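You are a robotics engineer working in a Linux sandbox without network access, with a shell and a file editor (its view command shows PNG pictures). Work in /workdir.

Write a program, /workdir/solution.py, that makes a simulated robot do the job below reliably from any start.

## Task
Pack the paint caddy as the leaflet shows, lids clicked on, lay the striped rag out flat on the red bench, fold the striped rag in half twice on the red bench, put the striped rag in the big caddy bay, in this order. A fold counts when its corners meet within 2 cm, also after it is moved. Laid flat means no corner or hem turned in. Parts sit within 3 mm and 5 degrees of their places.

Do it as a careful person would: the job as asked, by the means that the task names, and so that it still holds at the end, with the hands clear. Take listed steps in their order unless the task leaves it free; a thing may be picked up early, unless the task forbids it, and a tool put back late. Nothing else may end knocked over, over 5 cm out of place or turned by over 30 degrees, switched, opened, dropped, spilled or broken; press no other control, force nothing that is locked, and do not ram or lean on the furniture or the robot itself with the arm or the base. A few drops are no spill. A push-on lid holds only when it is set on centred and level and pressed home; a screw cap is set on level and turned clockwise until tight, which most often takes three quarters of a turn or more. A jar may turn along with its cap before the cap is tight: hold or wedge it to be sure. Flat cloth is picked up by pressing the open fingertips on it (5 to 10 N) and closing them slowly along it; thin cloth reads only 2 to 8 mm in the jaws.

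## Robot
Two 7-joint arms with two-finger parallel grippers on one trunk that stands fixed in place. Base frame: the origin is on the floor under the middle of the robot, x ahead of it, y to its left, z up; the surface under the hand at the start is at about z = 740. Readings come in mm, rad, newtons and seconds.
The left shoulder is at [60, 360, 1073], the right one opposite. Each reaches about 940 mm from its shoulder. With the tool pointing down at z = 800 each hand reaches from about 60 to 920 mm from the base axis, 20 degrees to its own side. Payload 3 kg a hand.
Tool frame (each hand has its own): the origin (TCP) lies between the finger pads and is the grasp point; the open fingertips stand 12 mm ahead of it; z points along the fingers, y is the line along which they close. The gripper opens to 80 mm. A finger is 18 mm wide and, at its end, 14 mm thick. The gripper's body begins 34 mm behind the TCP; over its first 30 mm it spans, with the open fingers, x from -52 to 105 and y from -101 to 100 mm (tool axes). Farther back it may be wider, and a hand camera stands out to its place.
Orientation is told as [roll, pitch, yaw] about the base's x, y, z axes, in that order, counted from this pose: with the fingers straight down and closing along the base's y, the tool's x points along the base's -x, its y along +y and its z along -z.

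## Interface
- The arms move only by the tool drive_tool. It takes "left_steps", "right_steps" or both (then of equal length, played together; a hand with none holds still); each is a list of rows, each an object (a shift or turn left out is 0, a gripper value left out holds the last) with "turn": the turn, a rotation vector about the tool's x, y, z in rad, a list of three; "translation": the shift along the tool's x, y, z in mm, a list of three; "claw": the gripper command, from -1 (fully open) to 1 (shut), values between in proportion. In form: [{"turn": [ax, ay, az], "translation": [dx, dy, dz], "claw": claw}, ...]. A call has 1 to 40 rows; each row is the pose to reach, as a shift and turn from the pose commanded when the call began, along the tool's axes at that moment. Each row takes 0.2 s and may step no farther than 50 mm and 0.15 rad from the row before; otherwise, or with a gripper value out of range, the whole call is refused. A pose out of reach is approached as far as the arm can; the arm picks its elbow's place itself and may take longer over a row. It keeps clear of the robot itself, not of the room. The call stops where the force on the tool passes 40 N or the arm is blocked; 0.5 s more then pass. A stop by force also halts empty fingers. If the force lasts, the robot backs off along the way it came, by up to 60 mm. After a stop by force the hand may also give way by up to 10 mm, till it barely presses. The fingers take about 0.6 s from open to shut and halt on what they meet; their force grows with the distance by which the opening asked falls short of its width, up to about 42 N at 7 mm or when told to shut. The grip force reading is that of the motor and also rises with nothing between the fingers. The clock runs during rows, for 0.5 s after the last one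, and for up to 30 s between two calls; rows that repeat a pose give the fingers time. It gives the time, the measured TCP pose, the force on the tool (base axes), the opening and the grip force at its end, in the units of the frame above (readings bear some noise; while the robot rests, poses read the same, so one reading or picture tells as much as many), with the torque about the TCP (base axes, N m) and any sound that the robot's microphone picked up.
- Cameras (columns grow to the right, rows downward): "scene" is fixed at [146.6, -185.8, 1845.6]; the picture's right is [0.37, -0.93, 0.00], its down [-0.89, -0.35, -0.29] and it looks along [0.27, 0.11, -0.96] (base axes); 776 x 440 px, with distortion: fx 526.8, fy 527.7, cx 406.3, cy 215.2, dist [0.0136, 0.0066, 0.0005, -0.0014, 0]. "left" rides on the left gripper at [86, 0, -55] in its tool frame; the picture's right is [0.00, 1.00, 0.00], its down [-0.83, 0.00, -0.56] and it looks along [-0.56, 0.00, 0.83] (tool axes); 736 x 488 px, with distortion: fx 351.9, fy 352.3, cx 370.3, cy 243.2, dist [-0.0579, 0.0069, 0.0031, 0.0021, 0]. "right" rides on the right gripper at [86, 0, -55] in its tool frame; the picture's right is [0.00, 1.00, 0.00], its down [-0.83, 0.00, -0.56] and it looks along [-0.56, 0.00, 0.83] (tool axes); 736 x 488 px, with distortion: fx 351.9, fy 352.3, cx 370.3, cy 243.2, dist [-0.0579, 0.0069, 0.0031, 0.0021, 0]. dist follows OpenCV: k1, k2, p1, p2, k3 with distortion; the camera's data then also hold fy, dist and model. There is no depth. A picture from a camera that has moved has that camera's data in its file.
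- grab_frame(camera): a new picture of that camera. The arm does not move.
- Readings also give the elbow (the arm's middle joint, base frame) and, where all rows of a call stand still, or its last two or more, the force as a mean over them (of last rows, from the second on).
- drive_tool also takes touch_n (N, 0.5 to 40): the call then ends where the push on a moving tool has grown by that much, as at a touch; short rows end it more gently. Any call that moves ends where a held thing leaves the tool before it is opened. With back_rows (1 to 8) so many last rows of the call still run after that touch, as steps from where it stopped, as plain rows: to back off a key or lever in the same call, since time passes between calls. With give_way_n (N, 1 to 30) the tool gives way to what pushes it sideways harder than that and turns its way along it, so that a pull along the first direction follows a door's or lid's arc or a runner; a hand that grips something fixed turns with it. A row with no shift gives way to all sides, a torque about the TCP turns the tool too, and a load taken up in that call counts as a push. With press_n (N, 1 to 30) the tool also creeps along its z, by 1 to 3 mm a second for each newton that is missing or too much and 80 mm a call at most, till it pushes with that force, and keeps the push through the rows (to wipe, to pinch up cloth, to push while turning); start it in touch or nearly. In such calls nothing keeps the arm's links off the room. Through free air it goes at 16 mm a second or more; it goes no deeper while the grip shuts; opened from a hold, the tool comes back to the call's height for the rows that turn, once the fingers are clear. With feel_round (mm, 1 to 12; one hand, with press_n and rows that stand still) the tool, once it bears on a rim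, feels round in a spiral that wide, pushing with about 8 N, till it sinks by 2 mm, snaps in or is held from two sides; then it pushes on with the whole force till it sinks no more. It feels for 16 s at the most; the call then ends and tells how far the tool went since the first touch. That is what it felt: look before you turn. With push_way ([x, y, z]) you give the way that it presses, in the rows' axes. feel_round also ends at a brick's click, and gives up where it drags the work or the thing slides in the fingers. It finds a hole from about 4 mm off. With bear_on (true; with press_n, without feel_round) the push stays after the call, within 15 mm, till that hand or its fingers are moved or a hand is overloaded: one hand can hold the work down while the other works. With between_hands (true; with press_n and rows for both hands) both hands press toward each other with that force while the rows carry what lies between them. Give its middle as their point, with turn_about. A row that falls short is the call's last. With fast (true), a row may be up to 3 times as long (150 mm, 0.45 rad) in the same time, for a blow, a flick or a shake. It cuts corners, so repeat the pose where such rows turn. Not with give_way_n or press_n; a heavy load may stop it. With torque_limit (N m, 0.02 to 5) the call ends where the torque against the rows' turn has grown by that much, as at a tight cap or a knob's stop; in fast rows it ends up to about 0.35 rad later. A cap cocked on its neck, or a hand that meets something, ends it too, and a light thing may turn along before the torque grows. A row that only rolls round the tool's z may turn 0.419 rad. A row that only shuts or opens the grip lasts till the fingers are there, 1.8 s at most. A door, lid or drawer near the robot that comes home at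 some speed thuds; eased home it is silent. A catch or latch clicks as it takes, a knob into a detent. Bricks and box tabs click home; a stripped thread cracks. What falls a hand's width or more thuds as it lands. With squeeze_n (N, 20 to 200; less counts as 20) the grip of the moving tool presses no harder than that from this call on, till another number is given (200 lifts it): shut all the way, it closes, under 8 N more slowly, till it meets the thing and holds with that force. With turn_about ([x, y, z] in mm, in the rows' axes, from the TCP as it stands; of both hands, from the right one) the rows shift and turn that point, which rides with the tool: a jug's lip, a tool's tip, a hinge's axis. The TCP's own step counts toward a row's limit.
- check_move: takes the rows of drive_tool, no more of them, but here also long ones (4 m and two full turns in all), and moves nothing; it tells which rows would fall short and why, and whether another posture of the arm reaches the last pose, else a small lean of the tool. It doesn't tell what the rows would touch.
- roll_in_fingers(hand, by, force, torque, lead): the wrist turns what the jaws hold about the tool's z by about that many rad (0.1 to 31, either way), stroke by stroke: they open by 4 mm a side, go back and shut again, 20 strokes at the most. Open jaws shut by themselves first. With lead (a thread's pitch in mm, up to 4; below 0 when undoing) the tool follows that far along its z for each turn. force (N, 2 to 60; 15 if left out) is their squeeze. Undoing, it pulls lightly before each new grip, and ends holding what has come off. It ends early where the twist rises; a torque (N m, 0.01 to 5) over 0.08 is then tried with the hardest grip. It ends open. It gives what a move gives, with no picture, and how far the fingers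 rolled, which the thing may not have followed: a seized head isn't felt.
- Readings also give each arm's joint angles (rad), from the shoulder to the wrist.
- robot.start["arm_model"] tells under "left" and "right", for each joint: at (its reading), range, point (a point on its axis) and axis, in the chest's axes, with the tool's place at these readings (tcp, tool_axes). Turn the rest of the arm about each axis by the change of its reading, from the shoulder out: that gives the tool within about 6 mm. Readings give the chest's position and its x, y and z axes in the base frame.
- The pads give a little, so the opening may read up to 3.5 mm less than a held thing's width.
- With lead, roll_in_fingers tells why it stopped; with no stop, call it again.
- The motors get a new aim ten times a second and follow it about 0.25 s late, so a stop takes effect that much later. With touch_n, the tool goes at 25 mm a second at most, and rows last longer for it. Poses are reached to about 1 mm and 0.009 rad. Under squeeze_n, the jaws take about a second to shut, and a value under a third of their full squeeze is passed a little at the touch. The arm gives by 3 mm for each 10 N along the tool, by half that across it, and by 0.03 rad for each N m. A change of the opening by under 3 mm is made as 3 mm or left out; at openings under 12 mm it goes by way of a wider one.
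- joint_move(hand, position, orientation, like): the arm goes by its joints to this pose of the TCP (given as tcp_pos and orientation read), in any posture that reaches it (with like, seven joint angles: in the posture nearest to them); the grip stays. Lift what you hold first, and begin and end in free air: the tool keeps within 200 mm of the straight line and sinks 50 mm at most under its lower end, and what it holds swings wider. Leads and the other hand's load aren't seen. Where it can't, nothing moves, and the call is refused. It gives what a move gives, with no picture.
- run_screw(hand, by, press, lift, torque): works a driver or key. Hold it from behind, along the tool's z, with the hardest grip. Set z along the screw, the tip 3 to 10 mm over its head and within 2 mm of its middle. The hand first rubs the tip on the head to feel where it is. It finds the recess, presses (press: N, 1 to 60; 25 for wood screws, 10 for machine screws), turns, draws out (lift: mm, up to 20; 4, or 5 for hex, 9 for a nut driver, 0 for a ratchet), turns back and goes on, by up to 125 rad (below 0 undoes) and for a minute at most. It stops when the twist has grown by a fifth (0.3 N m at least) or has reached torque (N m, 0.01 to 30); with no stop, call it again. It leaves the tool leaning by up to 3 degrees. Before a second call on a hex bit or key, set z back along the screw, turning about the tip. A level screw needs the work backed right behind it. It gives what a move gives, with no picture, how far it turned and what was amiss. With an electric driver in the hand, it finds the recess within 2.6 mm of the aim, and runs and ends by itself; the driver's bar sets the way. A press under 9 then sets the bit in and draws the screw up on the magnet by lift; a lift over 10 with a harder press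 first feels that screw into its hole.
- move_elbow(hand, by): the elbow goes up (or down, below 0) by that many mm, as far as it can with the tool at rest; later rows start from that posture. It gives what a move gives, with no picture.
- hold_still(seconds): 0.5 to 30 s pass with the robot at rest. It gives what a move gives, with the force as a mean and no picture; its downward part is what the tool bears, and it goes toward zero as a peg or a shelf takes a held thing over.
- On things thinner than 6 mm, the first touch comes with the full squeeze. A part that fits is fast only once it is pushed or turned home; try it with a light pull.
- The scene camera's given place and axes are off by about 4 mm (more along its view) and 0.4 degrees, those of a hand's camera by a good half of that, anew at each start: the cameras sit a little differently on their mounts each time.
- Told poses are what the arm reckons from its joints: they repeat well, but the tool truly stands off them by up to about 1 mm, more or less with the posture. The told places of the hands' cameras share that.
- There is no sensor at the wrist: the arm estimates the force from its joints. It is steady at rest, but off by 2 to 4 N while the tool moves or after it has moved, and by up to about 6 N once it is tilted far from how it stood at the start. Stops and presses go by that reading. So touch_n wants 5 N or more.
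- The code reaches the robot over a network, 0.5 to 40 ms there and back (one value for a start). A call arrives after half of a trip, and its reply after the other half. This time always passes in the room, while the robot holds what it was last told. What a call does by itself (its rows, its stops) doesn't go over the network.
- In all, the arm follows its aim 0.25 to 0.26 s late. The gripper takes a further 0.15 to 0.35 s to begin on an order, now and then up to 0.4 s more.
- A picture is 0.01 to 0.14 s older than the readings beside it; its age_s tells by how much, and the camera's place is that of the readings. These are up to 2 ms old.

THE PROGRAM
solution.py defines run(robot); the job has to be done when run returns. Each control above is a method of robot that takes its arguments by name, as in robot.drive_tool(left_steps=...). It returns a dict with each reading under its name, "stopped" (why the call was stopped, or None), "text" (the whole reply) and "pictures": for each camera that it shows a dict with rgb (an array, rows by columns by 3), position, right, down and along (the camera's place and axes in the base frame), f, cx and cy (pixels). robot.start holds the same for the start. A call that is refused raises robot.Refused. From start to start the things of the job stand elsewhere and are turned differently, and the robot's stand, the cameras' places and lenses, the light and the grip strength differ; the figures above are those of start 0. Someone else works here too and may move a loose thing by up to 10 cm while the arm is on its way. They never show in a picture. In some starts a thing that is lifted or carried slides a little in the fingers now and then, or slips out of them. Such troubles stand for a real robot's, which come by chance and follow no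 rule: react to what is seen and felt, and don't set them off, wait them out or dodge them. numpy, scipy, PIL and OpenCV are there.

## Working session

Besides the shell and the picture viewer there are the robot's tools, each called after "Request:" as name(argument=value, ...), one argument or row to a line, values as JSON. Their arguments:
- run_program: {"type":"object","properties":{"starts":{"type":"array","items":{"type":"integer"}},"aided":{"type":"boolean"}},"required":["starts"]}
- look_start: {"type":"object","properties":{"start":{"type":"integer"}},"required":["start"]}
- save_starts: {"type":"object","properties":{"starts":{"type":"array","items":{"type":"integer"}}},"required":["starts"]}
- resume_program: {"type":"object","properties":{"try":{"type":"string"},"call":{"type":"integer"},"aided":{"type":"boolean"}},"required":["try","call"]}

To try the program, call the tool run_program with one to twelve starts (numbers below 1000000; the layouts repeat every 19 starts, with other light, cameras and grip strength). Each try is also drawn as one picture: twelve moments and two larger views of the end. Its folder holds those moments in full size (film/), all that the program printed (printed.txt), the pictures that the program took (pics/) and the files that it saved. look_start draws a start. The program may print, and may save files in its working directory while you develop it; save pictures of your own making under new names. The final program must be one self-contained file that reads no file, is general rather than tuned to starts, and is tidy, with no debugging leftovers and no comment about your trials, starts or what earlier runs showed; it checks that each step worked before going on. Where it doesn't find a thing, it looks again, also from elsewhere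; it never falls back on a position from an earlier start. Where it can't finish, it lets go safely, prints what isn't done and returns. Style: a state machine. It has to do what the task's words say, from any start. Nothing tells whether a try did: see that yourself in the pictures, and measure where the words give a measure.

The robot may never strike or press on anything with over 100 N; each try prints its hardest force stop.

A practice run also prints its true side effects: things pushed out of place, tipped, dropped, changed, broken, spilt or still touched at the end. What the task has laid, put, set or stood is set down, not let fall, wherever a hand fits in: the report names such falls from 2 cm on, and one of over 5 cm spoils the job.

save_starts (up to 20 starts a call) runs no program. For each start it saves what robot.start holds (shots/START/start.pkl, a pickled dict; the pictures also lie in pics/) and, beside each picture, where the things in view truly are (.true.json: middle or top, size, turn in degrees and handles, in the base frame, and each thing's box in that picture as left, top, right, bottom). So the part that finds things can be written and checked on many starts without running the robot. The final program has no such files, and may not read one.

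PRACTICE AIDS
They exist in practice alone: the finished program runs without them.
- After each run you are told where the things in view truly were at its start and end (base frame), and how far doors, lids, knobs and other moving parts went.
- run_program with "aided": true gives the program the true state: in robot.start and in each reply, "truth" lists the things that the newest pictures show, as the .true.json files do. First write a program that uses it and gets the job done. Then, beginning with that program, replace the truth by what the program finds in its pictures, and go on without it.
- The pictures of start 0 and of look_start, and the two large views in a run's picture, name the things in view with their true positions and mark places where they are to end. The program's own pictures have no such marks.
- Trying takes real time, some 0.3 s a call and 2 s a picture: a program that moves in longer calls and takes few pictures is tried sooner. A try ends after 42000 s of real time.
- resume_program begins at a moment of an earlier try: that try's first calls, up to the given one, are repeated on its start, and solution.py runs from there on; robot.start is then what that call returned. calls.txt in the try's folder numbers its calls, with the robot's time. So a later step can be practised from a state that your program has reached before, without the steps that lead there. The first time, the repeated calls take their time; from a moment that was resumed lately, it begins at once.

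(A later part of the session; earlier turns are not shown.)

```bash
cd /workdir; ls; ls parts dev; wc -l parts/*.py
```

```text
dev
parts
pics
runs
shots
solution.py
start0
view
dev:
50_rag_023.py.txt
50_rag_026.py.txt
50_rag_tandem.py.txt
base0.py
build.sh
cam.py
colstat.py
e1.py
e2.py
e3.py
e4.py
e4_016.py
e4_021.py
e5.py
e6.py
e7.py
ed.py
evalsight.py
last.sh
lg.sh
lib.py
mksite.py
mont.py
pm.sh
rl.py
rs.sh
rx.py
site.py.txt
spy.py
summ.py
t2.py
t_a.py
t_cal.py
t_confirm.py
t_dry.py
t_edge.py
t_f2.py
t_heap.py
t_hold.py
t_rag.py
t_rag2.py
t_slide.py
t_survey.py
tail.py
v024.py
v031.py
v_spread.py
x7.py

parts:
10_motion.py
20_sight.py
30_cell.py
40_pack.py
45_cloth.py
50_rag.py
90_main.py
   215 parts/10_motion.py
   531 parts/20_sight.py
   279 parts/30_cell.py
   591 parts/40_pack.py
   116 parts/45_cloth.py
   608 parts/50_rag.py
    54 parts/90_main.py
  2394 total
```

```bash
cd /workdir; ls runs | tail -30; for s in 57 63 67 54; do echo "#### $s"; grep -E "^(==|RAG|QUAD|CRASH|Setback)" runs/031_start$s/printed.txt | cut -c1-220 | grep -vE "PACK|PLACE|PICK|LID" | tail -50; done
```

```text
024_start39
025_start46
026_start26
026_start27
026_start29
026_start30
026_start32
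026_start33
026_start42
026_start43
026_start44
026_start47
026_start53
026_start54
027_start43
028_start43
029_start43
030_start43
031_start53
031_start54
031_start57
031_start59
031_start60
031_start63
031_start64
031_start67
031_start69
031_start70
031_start74
031_start75
#### 57
== HANG_RAG  1830
== SPAN_RAG  2085
Setback in SPAN_RAG: the rag's next corner is out of reach
== RECOVER  2513
== READ_RAG  2533
QUAD 0 False [[436.0, 440.0], [238.0, 69.0]] [25.0, 43.0, 1.0, 0.0] 0.656
== HANG_RAG  2577
== SPAN_RAG  2900
== SPREAD_RAG  3299
RAG lifted 194 [[17, 212, 26], [0, 203, 290], [-4, -204, 286], [14, -210, 20]] 0.15 304.0 w [2.5, 11.5] # 371
RAG taut 10 [[8, 214, 24], [0, 209, 290], [-4, -211, 286], [-1, -210, 20]] 0.09 303.0 w [2.5, 11.5] # 375
RAG over [[420, 449, 4], [674, 422, 45], [627, 7, 44], [379, 26, 1]] 0.88 57.0 w [2.5, 11.5] # 379
RAG gone [[423, 449, 4], [701, 411, 16], [665, -9, 13], [379, 26, 1]] 0.98 16.0 w [39.7, 40.6] # 382
== READ_RAG  3516
QUAD 0 True [[432.0, 433.0], [299.0, 292.0]] [4.0, 6.0, 4.0, 8.0] 1.009
== SMOOTH_RAG  3528
== READ_RAG  3574
QUAD 0 True [[433.0, 433.0], [298.0, 294.0]] [4.0, 6.0, 3.0, 2.0] 1.014
== FOLD_ONCE  3582
RAG lifted 120 [[-318, -161, 2], [-312, 127, 12], [1, 144, 164], [18, -136, 150]] 0.74 174.0 w [1.9, 2.8] # 401
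RAG taut 0 [[-318, -161, 2], [-309, 127, 12], [2, 143, 165], [18, -135, 150]] 0.74 174.0 w [1.9, 2.8] # 405
RAG refound [-29.0, 8.0, 3.2]
RAG mid [[5, -150, 2], [-1, 137, 12], [151, 175, 121], [149, -106, 104]] 0.53 128.0 w [1.9, 2.8] # 411
RAG over [[-12, -150, 2], [0, 139, 12], [20, 155, 33], [46, -128, 27]] 0.51 44.0 w [1.9, 2.5] # 414
RAG hands [[22.0, 131.0, 38.0], [22.0, -110.0, 38.0]]
RAG gone [[-12, -150, 1], [0, 143, 2], [8, 154, 7], [-15, -132, 24]] 0.51 24.0 w [40.0, 39.7] # 417
RAG stroked [[-12, -150, 1], [-1, 142, 2], [8, 154, 4], [-21, -133, 15]] 0.51 17.0 w [0.0, 0.0] # 422
== READ_RAG  3904
QUAD 1 True [[298.0, 303.0], [216.0, 218.0]] [2.0, 2.0, 6.0, 9.0] 1.004
== FOLD_TWICE  3930
RAG lifted 86 [[-232, 89, 1], [-1, 106, 110], [-2, 94, 127], [-217, 100, 14]] 0.4 127.0 w [2.5, 3.7] # 440
RAG taut 2 [[-232, 89, 1], [0, 107, 110], [-1, 95, 127], [-218, 100, 14]] 0.4 127.0 w [2.5, 3.7] # 444
RAG refound [1.0, -1.0, 3.2]
RAG mid [[-3, 91, 1], [92, 104, 77], [91, 92, 94], [12, 101, 14]] 0.28 94.0 w [2.5, 3.7] # 450
RAG over [[-12, 91, 1], [18, 109, 34], [12, 96, 49], [3, 103, 5]] 0.26 49.0 w [2.5, 3.7] # 453
RAG hands [[15.0, 88.0, 39.0], [15.0, -87.0, 38.0]]
RAG gone [[-11, 91, 1], [10, 111, 7], [-18, 103, 1], [2, 104, 3]] 0.27 30.0 w [39.7, 39.7] # 456
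RAG stroked [[-10, 92, 1], [14, 113, 4], [-16, 105, 1], [6, 103, 3]] 0.27 23.0 w [0.0, 0.0] # 461
== READ_RAG  4234
QUAD 2 True [[156.0, 163.0], [228.0, 231.0]] [13.0, 7.0, 6.0, 15.0] 1.096
== STOW_RAG  4244
== TURN_RAG  4244
== READ_RAG  4306
QUAD 2 True [[156.0, 163.0], [227.0, 233.0]] [13.0, 6.0, 4.0, 13.0] 1.1
== STOW_RAG  4315
== CHECK_BAY  4455
QUAD 2 True [[145.0, 160.0], [203.0, 226.0]] [3.0, 0.0, 2.0, 9.0] 0.985
== CENTRE_RAG  4459
== CHECK_BAY  4496
QUAD 2 True [[145.0, 161.0], [207.0, 224.0]] [2.0, 1.0, 3.0, 10.0] 0.995
#### 63
== SPREAD_RAG  3136
Setback in SPREAD_RAG: the move was stopped (stopped in row 3 (right hand): the held thing left the tool; the commanded pose is now the measured one)
== RECOVER  3166
== READ_RAG  3187
QUAD 0 False [[402.0, 342.0], [297.0, 285.0]] [8.0, 11.0, 12.0, 29.0] 0.832
== FOLD_ONCE  3234
== SPREAD_RAG  3392
RAG lifted 108 [[6, 159, 33], [24, -122, 59], [5, -100, 461], [23, 144, 418]] 0.09 461.0 w [2.6, 2.9] # 437
RAG taut 13 [[-5, 151, 33], [22, -128, 69], [-2, -101, 464], [21, 149, 416]] 0.08 464.0 w [2.6, 1.9] # 441
RAG over [[865, 345, 1], [771, 70, 4], [415, 197, 72], [505, 419, 33]] 0.88 72.0 w [2.6, 1.9] # 445
RAG gone [[865, 345, 1], [771, 70, 4], [417, 178, 25], [508, 426, 2]] 0.9 25.0 w [40.6, 40.0] # 448
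== READ_RAG  3660
Setback in READ_RAG: it found no way there; nothing moved
== RECOVER  3672
Setback in RECOVER: it found no way there; nothing moved
== RECOVER  3673
== READ_RAG  3693
QUAD 0 False [[393.0, 407.0], [295.0, 291.0]] [4.0, 5.0, 7.0, 16.0] 0.925
== SMOOTH_RAG  3721
== READ_RAG  3752
QUAD 0 False [[392.0, 407.0], [295.0, 291.0]] [4.0, 3.0, 7.0, 6.0] 0.928
== FOLD_ONCE  3765
== SPREAD_RAG  3833
RAG lifted 131 [[-14, 109, 42], [59, -153, 80], [-4, -153, 445], [7, 132, 429]] 0.09 456.0 w [10.9, 3.2] # 481
RAG taut 12 [[-14, 109, 45], [38, -167, 77], [-4, -154, 445], [8, 137, 430]] 0.08 455.0 w [10.9, 3.2] # 485
RAG over [[825, 300, 2], [727, 35, 4], [391, 154, 72], [483, 424, 45]] 0.84 72.0 w [10.9, 3.5] # 489
RAG gone [[825, 300, 2], [727, 35, 4], [384, 152, 23], [473, 419, 3]] 0.89 23.0 w [39.7, 40.3] # 492
== READ_RAG  4018
QUAD 0 False [[393.0, 398.0], [288.0, 296.0]] [2.0, 8.0, 3.0, 3.0] 0.912
== FOLD_ONCE  4033
== SPREAD_RAG  4119
RAG lifted 134 [[1, 114, 48], [10, -169, 82], [-7, -146, 451], [6, 132, 434]] 0.09 456.0 w [2.6, 3.8] # 506
RAG taut 6 [[-6, 120, 50], [28, -162, 76], [-7, -150, 451], [6, 135, 434]] 0.08 456.0 w [2.6, 3.8] # 510
RAG over [[834, 313, 1], [728, 43, 3], [390, 159, 70], [476, 422, 50]] 0.85 70.0 w [2.6, 3.8] # 514
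RAG gone [[834, 313, 1], [728, 43, 3], [386, 160, 23], [471, 431, 5]] 0.91 23.0 w [40.6, 39.7] # 517
== READ_RAG  4310
Setback in READ_RAG: a hand fell short of its aim
== RECOVER  4317
== READ_RAG  4336
QUAD 0 False [[391.0, 408.0], [292.0, 295.0]] [2.0, 5.0, 7.0, 2.0] 0.927
== FOLD_ONCE  4356
== SPREAD_RAG  4430
RAG lifted 132 [[-33, 133, 44], [15, -146, 52], [2, -146, 439], [8, 127, 427]] 0.09 444.0 w [2.6, 11.8] # 539
RAG taut 7 [[-7, 174, 41], [29, -109, 24], [2, -150, 439], [9, 132, 426]] 0.07 443.0 w [2.6, 11.8] # 543
RAG over [[853, 346, 1], [790, 62, 4], [398, 142, 66], [478, 405, 45]] 0.92 66.0 w [2.6, 11.8] # 547
RAG gone [[853, 346, 1], [790, 62, 4], [423, 134, 14], [479, 413, 3]] 0.93 19.0 w [39.4, 39.7] # 550
== READ_RAG  4587
QUAD 0 False [[404.0, 406.0], [294.0, 296.0]] [2.0, 5.0, 5.0, 2.0] 0.948
== FOLD_ONCE  4624
CRASH Traceback (most recent call last): | File "solution.py", line 2513, in run | try: _run(spy) | File "solution.py", line 2390, in run | state = run_states(robot, folding, state) | File "solution.py", line 2457, in ru
#### 67
== READ_RAG  2856
QUAD 0 False [[425.0, 418.0], [258.0, 304.0]] [16.0, 14.0, 3.0, 16.0] 0.928
== FOLD_ONCE  2864
RAG lifted 101 [[-311, -149, 1], [-303, 139, 1], [0, 116, 148], [7, -119, 149]] 0.76 164.0 w [2.2, 2.9] # 352
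Setback in FOLD_ONCE: the rag's edge does not come taut
== RECOVER  3048
== READ_RAG  3195
QUAD 0 False [[322.0, 311.0], [187.0, 252.0]] [19.0, 7.0, 45.0, 53.0] 0.45
== FOLD_ONCE  3223
Setback in FOLD_ONCE: the move was stopped (stopped in row 9 (right hand): the held thing left the tool; the commanded pose is now the measured one)
== RECOVER  3343
== READ_RAG  3403
QUAD 0 False [[317.0, 304.0], [198.0, 248.0]] [16.0, 2.0, 44.0, 60.0] 0.443
== FOLD_ONCE  3438
Setback in FOLD_ONCE: the rag is not in the left hand
== RECOVER  3563
== READ_RAG  3654
QUAD 0 False [[313.0, 314.0], [195.0, 248.0]] [16.0, 8.0, 52.0, 60.0] 0.442
== FOLD_ONCE  3679
Setback in FOLD_ONCE: the rag is not in the left hand
== RECOVER  3791
== READ_RAG  3855
QUAD 0 False [[307.0, 312.0], [198.0, 246.0]] [16.0, 10.0, 53.0, 60.0] 0.437
== FOLD_ONCE  3881
Setback in FOLD_ONCE: the rag is not in the left hand
== RECOVER  3988
== READ_RAG  4041
QUAD 0 False [[302.0, 306.0], [206.0, 241.0]] [16.0, 6.0, 55.0, 57.0] 0.433
== FOLD_ONCE  4066
Setback in FOLD_ONCE: the rag is not in the left hand
== RECOVER  4162
== READ_RAG  4214
QUAD 0 False [[300.0, 308.0], [198.0, 246.0]] [18.0, 3.0, 46.0, 56.0] 0.431
== FOLD_ONCE  4240
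Setback in FOLD_ONCE: the rag is not in the left hand
== RECOVER  4332
== READ_RAG  4377
QUAD 0 False [[310.0, 303.0], [166.0, 258.0]] [32.0, 0.0, 19.0, 43.0] 0.431
== FOLD_ONCE  4397
Setback in FOLD_ONCE: the move was stopped (stopped in row 18 (left hand): the arm was blocked (arm near the other arm); the commanded pose is now the measured one)
== RECOVER  4415
== READ_RAG  4428
QUAD 0 False [[311.0, 301.0], [170.0, 256.0]] [32.0, 1.0, 22.0, 41.0] 0.431
== FOLD_ONCE  4449
Setback in FOLD_ONCE: the move was stopped (stopped in row 18 (left hand): the arm was blocked (arm near the other arm); the commanded pose is now the measured one)
== RECOVER  4464
== READ_RAG  4483
QUAD 0 False [[311.0, 302.0], [166.0, 257.0]] [33.0, 1.0, 20.0, 41.0] 0.431
== FOLD_ONCE  4502
CRASH Traceback (most recent call last): | File "solution.py", line 2513, in run | try: _run(spy) | File "solution.py", line 2390, in run | state = run_states(robot, folding, state) | File "solution.py", line 2457, in ru
#### 54
== TURN_RAG  3955
== READ_RAG  4000
QUAD 2 False [[218.0, 166.0], [219.0, 219.0]] [6.0, 68.0, 7.0, 6.0] 1.152
== STOW_RAG  4007
== TURN_RAG  4007
== READ_RAG  4044
QUAD 2 False [[219.0, 167.0], [220.0, 221.0]] [5.0, 68.0, 6.0, 6.0] 1.159
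== STOW_RAG  4052
== TURN_RAG  4052
== READ_RAG  4091
QUAD 2 False [[218.0, 166.0], [220.0, 221.0]] [6.0, 67.0, 6.0, 6.0] 1.158
== STOW_RAG  4101
== TURN_RAG  4101
== READ_RAG  4144
QUAD 2 False [[218.0, 166.0], [219.0, 220.0]] [7.0, 68.0, 5.0, 6.0] 1.152
== STOW_RAG  4152
== TURN_RAG  4152
== READ_RAG  4201
QUAD 2 False [[218.0, 166.0], [220.0, 220.0]] [6.0, 67.0, 6.0, 6.0] 1.155
== STOW_RAG  4209
== TURN_RAG  4209
== READ_RAG  4249
QUAD 2 False [[219.0, 166.0], [220.0, 220.0]] [6.0, 68.0, 6.0, 6.0] 1.156
== STOW_RAG  4258
== TURN_RAG  4258
== READ_RAG  4290
QUAD 2 False [[218.0, 166.0], [219.0, 220.0]] [6.0, 67.0, 6.0, 6.0] 1.152
== STOW_RAG  4297
== TURN_RAG  4297
== READ_RAG  4332
QUAD 2 False [[219.0, 167.0], [220.0, 220.0]] [6.0, 68.0, 6.0, 5.0] 1.157
== STOW_RAG  4339
== TURN_RAG  4339
== READ_RAG  4367
QUAD 2 False [[219.0, 166.0], [221.0, 219.0]] [7.0, 68.0, 6.0, 5.0] 1.156
== STOW_RAG  4374
== TURN_RAG  4374
== READ_RAG  4405
QUAD 2 False [[219.0, 166.0], [220.0, 220.0]] [6.0, 68.0, 6.0, 5.0] 1.159
== STOW_RAG  4412
== TURN_RAG  4412
== READ_RAG  4445
QUAD 2 False [[219.0, 166.0], [220.0, 220.0]] [7.0, 68.0, 6.0, 6.0] 1.154
== STOW_RAG  4451
== TURN_RAG  4451
== READ_RAG  4499
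QUAD 2 False [[219.0, 166.0], [220.0, 220.0]] [6.0, 68.0, 6.0, 6.0] 1.156
== STOW_RAG  4507
== TURN_RAG  4507
CRASH Traceback (most recent call last): | File "solution.py", line 2513, in run | try: _run(spy) | File "solution.py", line 2390, in run | state = run_states(robot, folding, state) | File "solution.py", line 2457, in ru
```

```bash
cd /workdir; cat parts/10_motion.py parts/45_cloth.py parts/90_main.py
```

```text
import enum
import itertools
import math

import cv2
import numpy as np
from scipy import ndimage
from scipy.optimize import least_squares
from scipy.spatial.transform import Rotation

HANDS = ("left", "right")
OTHER = {"left": "right", "right": "left"}
SIDE = {"left": 1.0, "right": -1.0}
UP = np.array([0.0, 0.0, 1.0])
FINGERS_DOWN = np.diag([-1.0, 1.0, -1.0])
TIP = 12.0
JAW = 80.0
SHOULDER = {hand: np.array([60.0, 360.0 * SIDE[hand], 1073.0]) for hand in HANDS}
WRIST_NEAR, WRIST_FAR = 235.0, 700.0
HAND_HULL = np.array([(x, side * y, z) for x, y, z in (
    (0, 36, TIP), (0, 56, -15), (-52, 101, -34), (0, 101, -34), (40, 101, -34), (108, 30, -34), (-85, 30, -100),
    (85, 30, -100), (-85, 85, -100), (0, 85, -100), (85, 85, -100), (-85, 85, -250), (85, 85, -250))
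    for side in (-1, 1)])


class Setback(Exception):
    """A step did not work as it should."""


def attitude(yaw=0.0, pitch=0.0, roll=0.0):
    """Tool axes (as columns) for an orientation in the robot's convention."""
    return Rotation.from_euler("xyz", [roll, pitch, yaw]).as_matrix() @ FINGERS_DOWN


def turned(vector):
    return Rotation.from_rotvec(vector).as_matrix()


def turn_between(a, b):
    """Rotation vector, in the axes of a, that takes the axes a to the axes b."""
    return Rotation.from_matrix(a.T @ b).as_rotvec()


def wrap(angle, period=2 * math.pi):
    return (angle + period / 2) % period - period / 2


def heading(angle):
    return np.array([math.cos(angle), math.sin(angle)])


def bearing(vector):
    return math.atan2(vector[1], vector[0])


def norm(vector):
    return float(np.linalg.norm(vector))


def unit(vector):
    return np.asarray(vector, float) / max(norm(vector), 1e-9)


def at(xy, z):
    return np.array([xy[0], xy[1], z], float)


def stretch(hand, place, axes=FINGERS_DOWN):
    """Distance from the shoulder to the wrist with the tool at this pose."""
    arm = np.asarray(place, float) - 207 * axes[:, 2] - SHOULDER[hand]
    along = arm @ axes[:, 2]
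    return np.hypot(along, np.sqrt(np.maximum((arm * arm).sum(axis=-1) - along ** 2, 0)) - 88)


def angles(hand, place, axes):
    """Yaw, pitch and roll of a pose, the yaw wound as the wrist can take it, and the wrist's twist."""
    roll, pitch, yaw = Rotation.from_matrix(axes @ FINGERS_DOWN).as_euler("xyz")
    outward = bearing(place - 207 * axes[:, 2] - SHOULDER[hand])
    twist = wrap(SIDE[hand] * (yaw - outward) + 0.785)
    return np.array([outward + SIDE[hand] * (twist - 0.785), pitch, roll]), twist


def in_reach(hand, place, axes, spare=0.0):
    return (WRIST_NEAR <= stretch(hand, place, axes) <= WRIST_FAR - spare
            and abs(angles(hand, place, axes)[1]) < 2.7)


def clearance(place, axes, opening, points):
    """How far the hand at this pose stays from points that stand on the bench."""
    x, y, z = ((points - place) @ axes).T
    y, half = abs(y), opening / 2
    parts = [(-10, 10, half, half + 16, TIP), (-11, 11, half, half + 28, -15),
             (-52, 40, -1e3, 101, -34), (40, 108, -1e3, 30, -34), (-85, 85, -1e3, 85, -100)]
    return min(np.max([x0 - x, x - x1, y0 - y, y - y1, 2 * (z - front)], axis=0).min()
               for x0, x1, y0, y1, front in parts)


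def lowest_of_hand(place, axes, opening):
    corners = [(x, y * side, z) for side in (-1, 1) for x, y, z in (
        (-9, opening / 2 + 14, TIP), (9, opening / 2 + 14, TIP), (-52, 101, -34), (40, 101, -34), (105, 30, -34))]
    return float((place + np.array(corners) @ axes.T)[:, 2].min())


class Arms:
    """Moves the hands through poses given in the base frame."""

    def __init__(self, robot):
        self.robot = robot
        self.reading = robot.start
        self.aim = {hand: self.pose(hand) for hand in HANDS}
        self.heard = ""

    def pose(self, hand):
        roll, pitch, yaw = self.reading[hand + "_orientation"]
        return np.array(self.reading[hand + "_tcp_pos"], float), attitude(yaw, pitch, roll)

    def place(self, hand):
        return self.pose(hand)[0]

    def width(self, hand):
        return float(self.reading[hand + "_gripper_width"])

    def force(self, hand):
        return np.array(self.reading[hand + "_contact_force"], float)

    def _steps(self, hand, poses):
        origin, axes = self.aim[hand]
        steps = []
        for place, facing, opening in poses:
            step = {"translation": (axes.T @ (place - origin)).tolist(), "turn": turn_between(axes, facing).tolist()}
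            if opening is not None:
                step["claw"] = float(np.clip(1 - 2 * opening / JAW, -1, 1))
            steps.append(step)
        return steps

    def allows(self, hand, route):
        steps = self._steps(hand, [(place, axes, None) for place, axes in route])
        return "short" not in self.robot.check_move(**{hand + "_steps": steps})["text"]

    def play(self, rows, **options):
        """Play rows of (place, axes, opening or None) for each hand; true if a wanted touch ended them."""
        for first in range(0, len(next(iter(rows.values()))), 40):
            part = {hand: poses[first:first + 40] for hand, poses in rows.items()}
            steps = {hand + "_steps": self._steps(hand, poses) for hand, poses in part.items()}
            self.reading = self.robot.drive_tool(**steps, **options)
            stopped, text = self.reading["stopped"], self.reading["text"]
            self.heard += "".join(line for line in text.splitlines() if line.startswith("heard"))
            missed = 0.0
            for hand, poses in part.items():
                (place, facing, _), (here, axes) = poses[-1], self.pose(hand)
                off = max(norm(here - place), 125 * norm(turn_between(axes, facing)))
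                self.aim[hand] = (here, axes) if stopped or off > 5 or "press_n" in options else (place, facing)
                missed = max(missed, off)
            if stopped and "touch_n" in options and "the force on the tool" in stopped:
                return True
            if stopped:
                raise Setback(f"the move was stopped ({stopped})")
            if "out of reach" in text and missed > 6:
                raise Setback("a hand fell short of its aim")
        return False

    def unwind(self, hand, place, axes):
        """Go to a pose in free air by the joints, ending with the elbow up."""
        (yaw, pitch, roll), twist = angles(hand, place, axes)
        like = [-SIDE[hand] * bearing(place - SHOULDER[hand]), -0.1, 0.0, 2.2, 0.0, 1.0 + pitch, twist - 0.785]
        self.reading = self.robot.joint_move(hand=hand, position=place.tolist(), like=[float(q) for q in like],
                                             orientation=[float(roll), float(pitch), float(wrap(yaw))])
        self.aim[hand] = self.pose(hand)

    def route(self, hand, place, axes, height):
        """Poses that lead up to a height, across, round the shoulder if need be, and down to a pose."""
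        start, facing = self.aim[hand]
        first, last = at(start, max(start[2], height)), at(place, max(place[2], height))
        before, after = angles(hand, first, facing)[0], angles(hand, last, axes)[0]
        route = [(first, facing)]
        for share in np.arange(1, 6) / 6:
            via, turn = first + share * (last - first), attitude(*(before + share * (after - before)))
            while stretch(hand, via, turn) < WRIST_NEAR + 10:
                via = via + 5 * unit(at(via - SHOULDER[hand], 0))
            route.append((via, turn))
        return route + [(last, axes), (np.asarray(place, float), axes)]

    def travel(self, routes, speed=240.0, spin=0.7, opening=None, **options):
        """Take hands along routes of (place, axes) together, easing in and out."""
        legs = {}
        for hand, route in routes.items():
            poses = [self.aim[hand]] + [(np.asarray(p, float), a) for p, a in route]
            times = [max(norm(b[0] - a[0]) / speed, norm(turn_between(a[1], b[1])) / spin, 1e-6)
                     for a, b in zip(poses, poses[1:])]
            legs[hand] = poses, np.concatenate([[0.0], np.cumsum(times)])
        needed = max(times[-1] for _, times in legs.values()) / 0.2
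        count = 1
        while True:
            index = np.arange(count)
            pace = np.minimum(1.0, (np.minimum(index, index[::-1]) + 1) * 0.4)
            if pace.sum() >= needed:
                break
            count += 1
        rows = {}
        for hand, (poses, times) in legs.items():
            rows[hand] = []
            gap = opening.get(hand) if isinstance(opening, dict) else opening
            for t in np.cumsum(pace) / pace.sum() * times[-1]:
                k = int(np.clip(np.searchsorted(times, t) - 1, 0, len(poses) - 2))
                share = (t - times[k]) / (times[k + 1] - times[k])
                (p, a), (q, b) = poses[k], poses[k + 1]
                rows[hand].append((p + share * (q - p), a @ turned(share * turn_between(a, b)), gap))
        return self.play(rows, **options)

    def move(self, hand, place, axes=None, **options):
        return self.travel({hand: [(place, self.aim[hand][1] if axes is None else axes)]}, **options)

    def jaws(self, hands, openings, **options):
        """Step the fingers through these openings with the hands at rest."""
        return self.play({hand: [(*self.aim[hand], gap) for gap in openings] for hand in hands}, **options)


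# ---------------------------------------------------------------- seeing the rag

RAG_LONG, RAG_SHORT = 429.0, 292.0
QUADRANTS = np.array([(-1, -1), (1, -1), (1, 1), (-1, 1)])


def tint(colours, channel):
    """How far red outweighs another channel."""
    return (colours[..., 0] - colours[..., channel]) / (colours[..., 0] + colours[..., channel] + 1e-3)


def handy(yaw):
    """Of a frame's yaw and its opposite, the one at which the hands can work on its y axis without crossing."""
    return wrap(yaw + math.pi / 4, math.pi) - math.pi / 4


class Outline:
    """The rag's shape from above: of the cells that look like cloth, the patch with the most stripes."""

    def __init__(self, grid, cloth, blue, shown):
        blobs, count = ndimage.label(ndimage.binary_opening(cloth & shown, np.ones((2, 2))))
        striped = ndimage.sum_labels(blue & (blobs > 0), blobs, np.arange(count + 1)) * grid.cell ** 2
        if striped.max() < 150:
            raise Setback("the rag is not to be seen")
        self.grid = grid
        self.mask = ndimage.binary_fill_holes(blobs == striped.argmax())
        self.blue = blue & self.mask
        contours = cv2.findContours(self.mask.astype(np.uint8), cv2.RETR_EXTERNAL, cv2.CHAIN_APPROX_NONE)[0]
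        cells = tuple(max(contours, key=len)[:, 0, ::-1].T)
        self.points = grid.xy[cells]
        self.cut = ndimage.binary_dilation(~shown, iterations=3)[cells]
        self.middle = grid.xy[self.mask].mean(axis=0)
        self.area = self.mask.sum() * grid.cell ** 2

    def corners(self, yaw=None):
        """Where its four straightened sides meet, in the order of QUADRANTS for a frame at about this yaw.

        Without a yaw, the frame's x runs along the longer sides.
        """
        middle, size, degrees = cv2.minAreaRect(self.points.astype(np.float32))
        turn = math.radians(degrees) + (math.pi / 2 if size[0] < size[1] else 0.0)
        turn = handy(turn) if yaw is None else yaw + wrap(turn - yaw, math.pi / 2)
        lines = []
        for angle in turn + np.arange(-2, 2) * math.pi / 2:
            out, along = within(np.array([*middle, angle]), self.points).T
            side = (out > out.max() - 30) & (abs(along) < 0.85 * along.max())
            slope, offset = least_squares(lambda line: line[0] * along[side] + line[1] - out[side] if side.any() else 0,
                                          (0.0, out.max() - 3), loss="soft_l1").x
            normal = heading(angle) - np.clip(slope, -0.3, 0.3) * heading(angle + math.pi / 2)
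            lines.append([*normal, normal @ middle + offset + self.grid.cell / 2])
        meeting = np.stack([lines, np.roll(lines, -1, axis=0)], axis=1)
        return np.linalg.solve(meeting[..., :2], meeting[..., 2:])[..., 0]

    def gaps(self, spots):
        """How far the outline stays from each of these spots."""
        return np.linalg.norm(self.points - spots[:, None], axis=2).min(axis=1)

    def near(self, spot, reach):
        return np.linalg.norm(self.grid.xy - spot, axis=2) < reach

    def inward(self, tip):
        return unit(self.grid.xy[self.mask & self.near(tip, 45)].mean(axis=0) - tip)

    def tips(self):
        """Where the outline comes to a point, those most like a corner first."""
        disc = cv2.getStructuringElement(cv2.MORPH_ELLIPSE, (int(22 / self.grid.cell) * 2 + 1,) * 2).astype(np.float32)
        filled = self.grid.read(cv2.filter2D(self.mask.astype(np.float32), -1, disc / disc.sum()), self.points)
        pointed = (filled == ndimage.minimum_filter1d(filled, 31, mode="wrap")) & (filled < 0.47)
        pointed &= ~ndimage.maximum_filter1d(self.cut, 9, mode="wrap")
        merit = np.linalg.norm(self.points - self.middle, axis=1) / 1500 - filled
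        return self.points[pointed][np.argsort(-merit[pointed])]

    def stripes(self, spot, reach):
        """The direction of the stripes near a spot; they run along the rag's long sides."""
        slope_x, slope_y = np.gradient(cv2.GaussianBlur(self.blue.astype(np.float32), (0, 0), 1.5))
        return heading(np.angle(((slope_x + 1j * slope_y)[self.near(spot, reach)] ** 2).sum()) / 2 + math.pi / 2)

    def pattern(self, frame, reach):
        """A pattern, in this frame, by which to find again the part of the outline near the frame's y axis."""
        local = within(frame, self.grid.xy)
        depth = ndimage.distance_transform_edt(self.mask) + ndimage.distance_transform_edt(~self.mask)
        band = (depth * self.grid.cell < 9) & (abs(local[..., 0]) < reach)
        return [(local[band & self.mask][::7], NOT_BARE, 1.0), (local[band & ~self.mask][::7], votes(BARE), 1.0)]


def side_lengths(corners):
    """Lengths of the two sides along x, and of the two along y."""
    return np.linalg.norm(np.roll(corners, -1, axis=0) - corners, axis=1).reshape(2, 2).T


def between(right, left):
    """The frame midway between two spots whose y axis runs from the first to the second."""
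    return np.array([*(right + left)[:2] / 2, wrap(bearing(left - right) - math.pi / 2)])


def rag_on_bench(site, views):
    grid = Grid(site.bench, 640, 2.0)
    cells = grid.level(BENCH_Z + 3)
    seen = np.array([view.classes_at(cells) for view in views])
    redness = np.array([tint(view.colours_at(cells), 1) for view in views])
    shown = (seen != HIDDEN) & site.on_bench(cells, 8)
    if not np.isin(seen[shown], BARE).any():
        raise Setback("the bench is not to be seen")
    bare = shown & (redness > 0.58 * np.median(redness[shown & np.isin(seen, BARE)]))
    return Outline(grid, ~bare.any(axis=0), (seen == BLUE).any(axis=0), shown.any(axis=0))


def rag_in_bay(site, view):
    grid = Grid(placed(site.caddy, BAY_MIDDLE), 260, 1.5)
    cells = grid.level(CADDY_FLOOR + 5)
    seen, warmth = view.classes_at(cells), tint(view.colours_at(cells), 2)
    rim = placed(site.caddy, [[at(BAY_MIDDLE + xy, CADDY_TOP) for xy in border(*(BAY_HALF + 3), 20)]])
    shown = (seen != HIDDEN) & (within(site.caddy, grid.xy)[..., 1] > BAY_MIDDLE[1] - BAY_HALF[1] - 10)
    return Outline(grid, warmth < 0.72 * np.median(tint(view.colours_at(rim), 2)), seen == BLUE, shown)


# ---------------------------------------------------------------- the job

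RAG_STEPS = ("laid out flat", "folded once", "folded twice", "in the big bay")
MOST_SETBACKS, MOST_STEPS = 24, 160


def run_states(robot, steps, state):
    """Go from state to state till one is reached that is not among these steps."""
    setbacks = 0
    for _ in range(MOST_STEPS):
        if state not in steps:
            return state
        try:
            state = steps[state]()
        except (Setback, robot.Refused) as trouble:
            print(f"Setback in {state.name}: {trouble}")
            setbacks += 1
            state = State.RECOVER if setbacks < MOST_SETBACKS else State.GIVE_UP
    return State.GIVE_UP


def give_up(robot, packer, folder):
    """Put down what is held, take the hands away and tell what is left undone."""
    for step in (packer.let_go, folder.recover):
        try:
            step()
        except (Setback, robot.Refused) as trouble:
            print(f"Setback while letting go: {trouble}")
    undone = [f"the {title(name)} is not in its place" for name in PARTS if name not in packer.site.packed]
    undone += [f"the rag is not {step}" for step in RAG_STEPS[folder.done:]]
    print("Not done: " + "; ".join(undone) + ".")


def run(robot):
    site = Workplace(robot)
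    packer, folder = Packer(site), Folder(site)
    packing = {State.SURVEY: packer.survey, State.CHOOSE: packer.choose, State.SEARCH: packer.search,
               State.NUDGE: packer.nudge, State.PICK: packer.pick, State.SET_DOWN: packer.set_down,
               State.SEAT_POT: packer.seat_pot, State.FIT_LID: packer.fit_lid, State.LAY_BRUSH: packer.lay_brush,
               State.TRIM_BRUSH: packer.trim_brush, State.CHECK_CADDY: packer.check_caddy,
               State.RECOVER: packer.recover}
    folding = {State.READ_RAG: folder.read_rag, State.HANG_RAG: folder.hang_rag, State.SPAN_RAG: folder.span_rag,
               State.SPREAD_RAG: folder.spread_rag, State.SMOOTH_RAG: folder.smooth_rag,
               State.FOLD_ONCE: folder.fold_over, State.FOLD_TWICE: folder.fold_over, State.TURN_RAG: folder.turn_rag,
               State.STOW_RAG: folder.stow_rag, State.CENTRE_RAG: folder.centre_rag, State.CHECK_BAY: folder.check_bay,
               State.RECOVER: folder.recover}
    state = run_states(robot, packing, State.SURVEY)
    state = run_states(robot, folding, state)
    if state is State.DONE:
        print("Done: the caddy is packed, and the rag lies folded in its big bay.")
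    else:
        give_up(robot, packer, folder)
```

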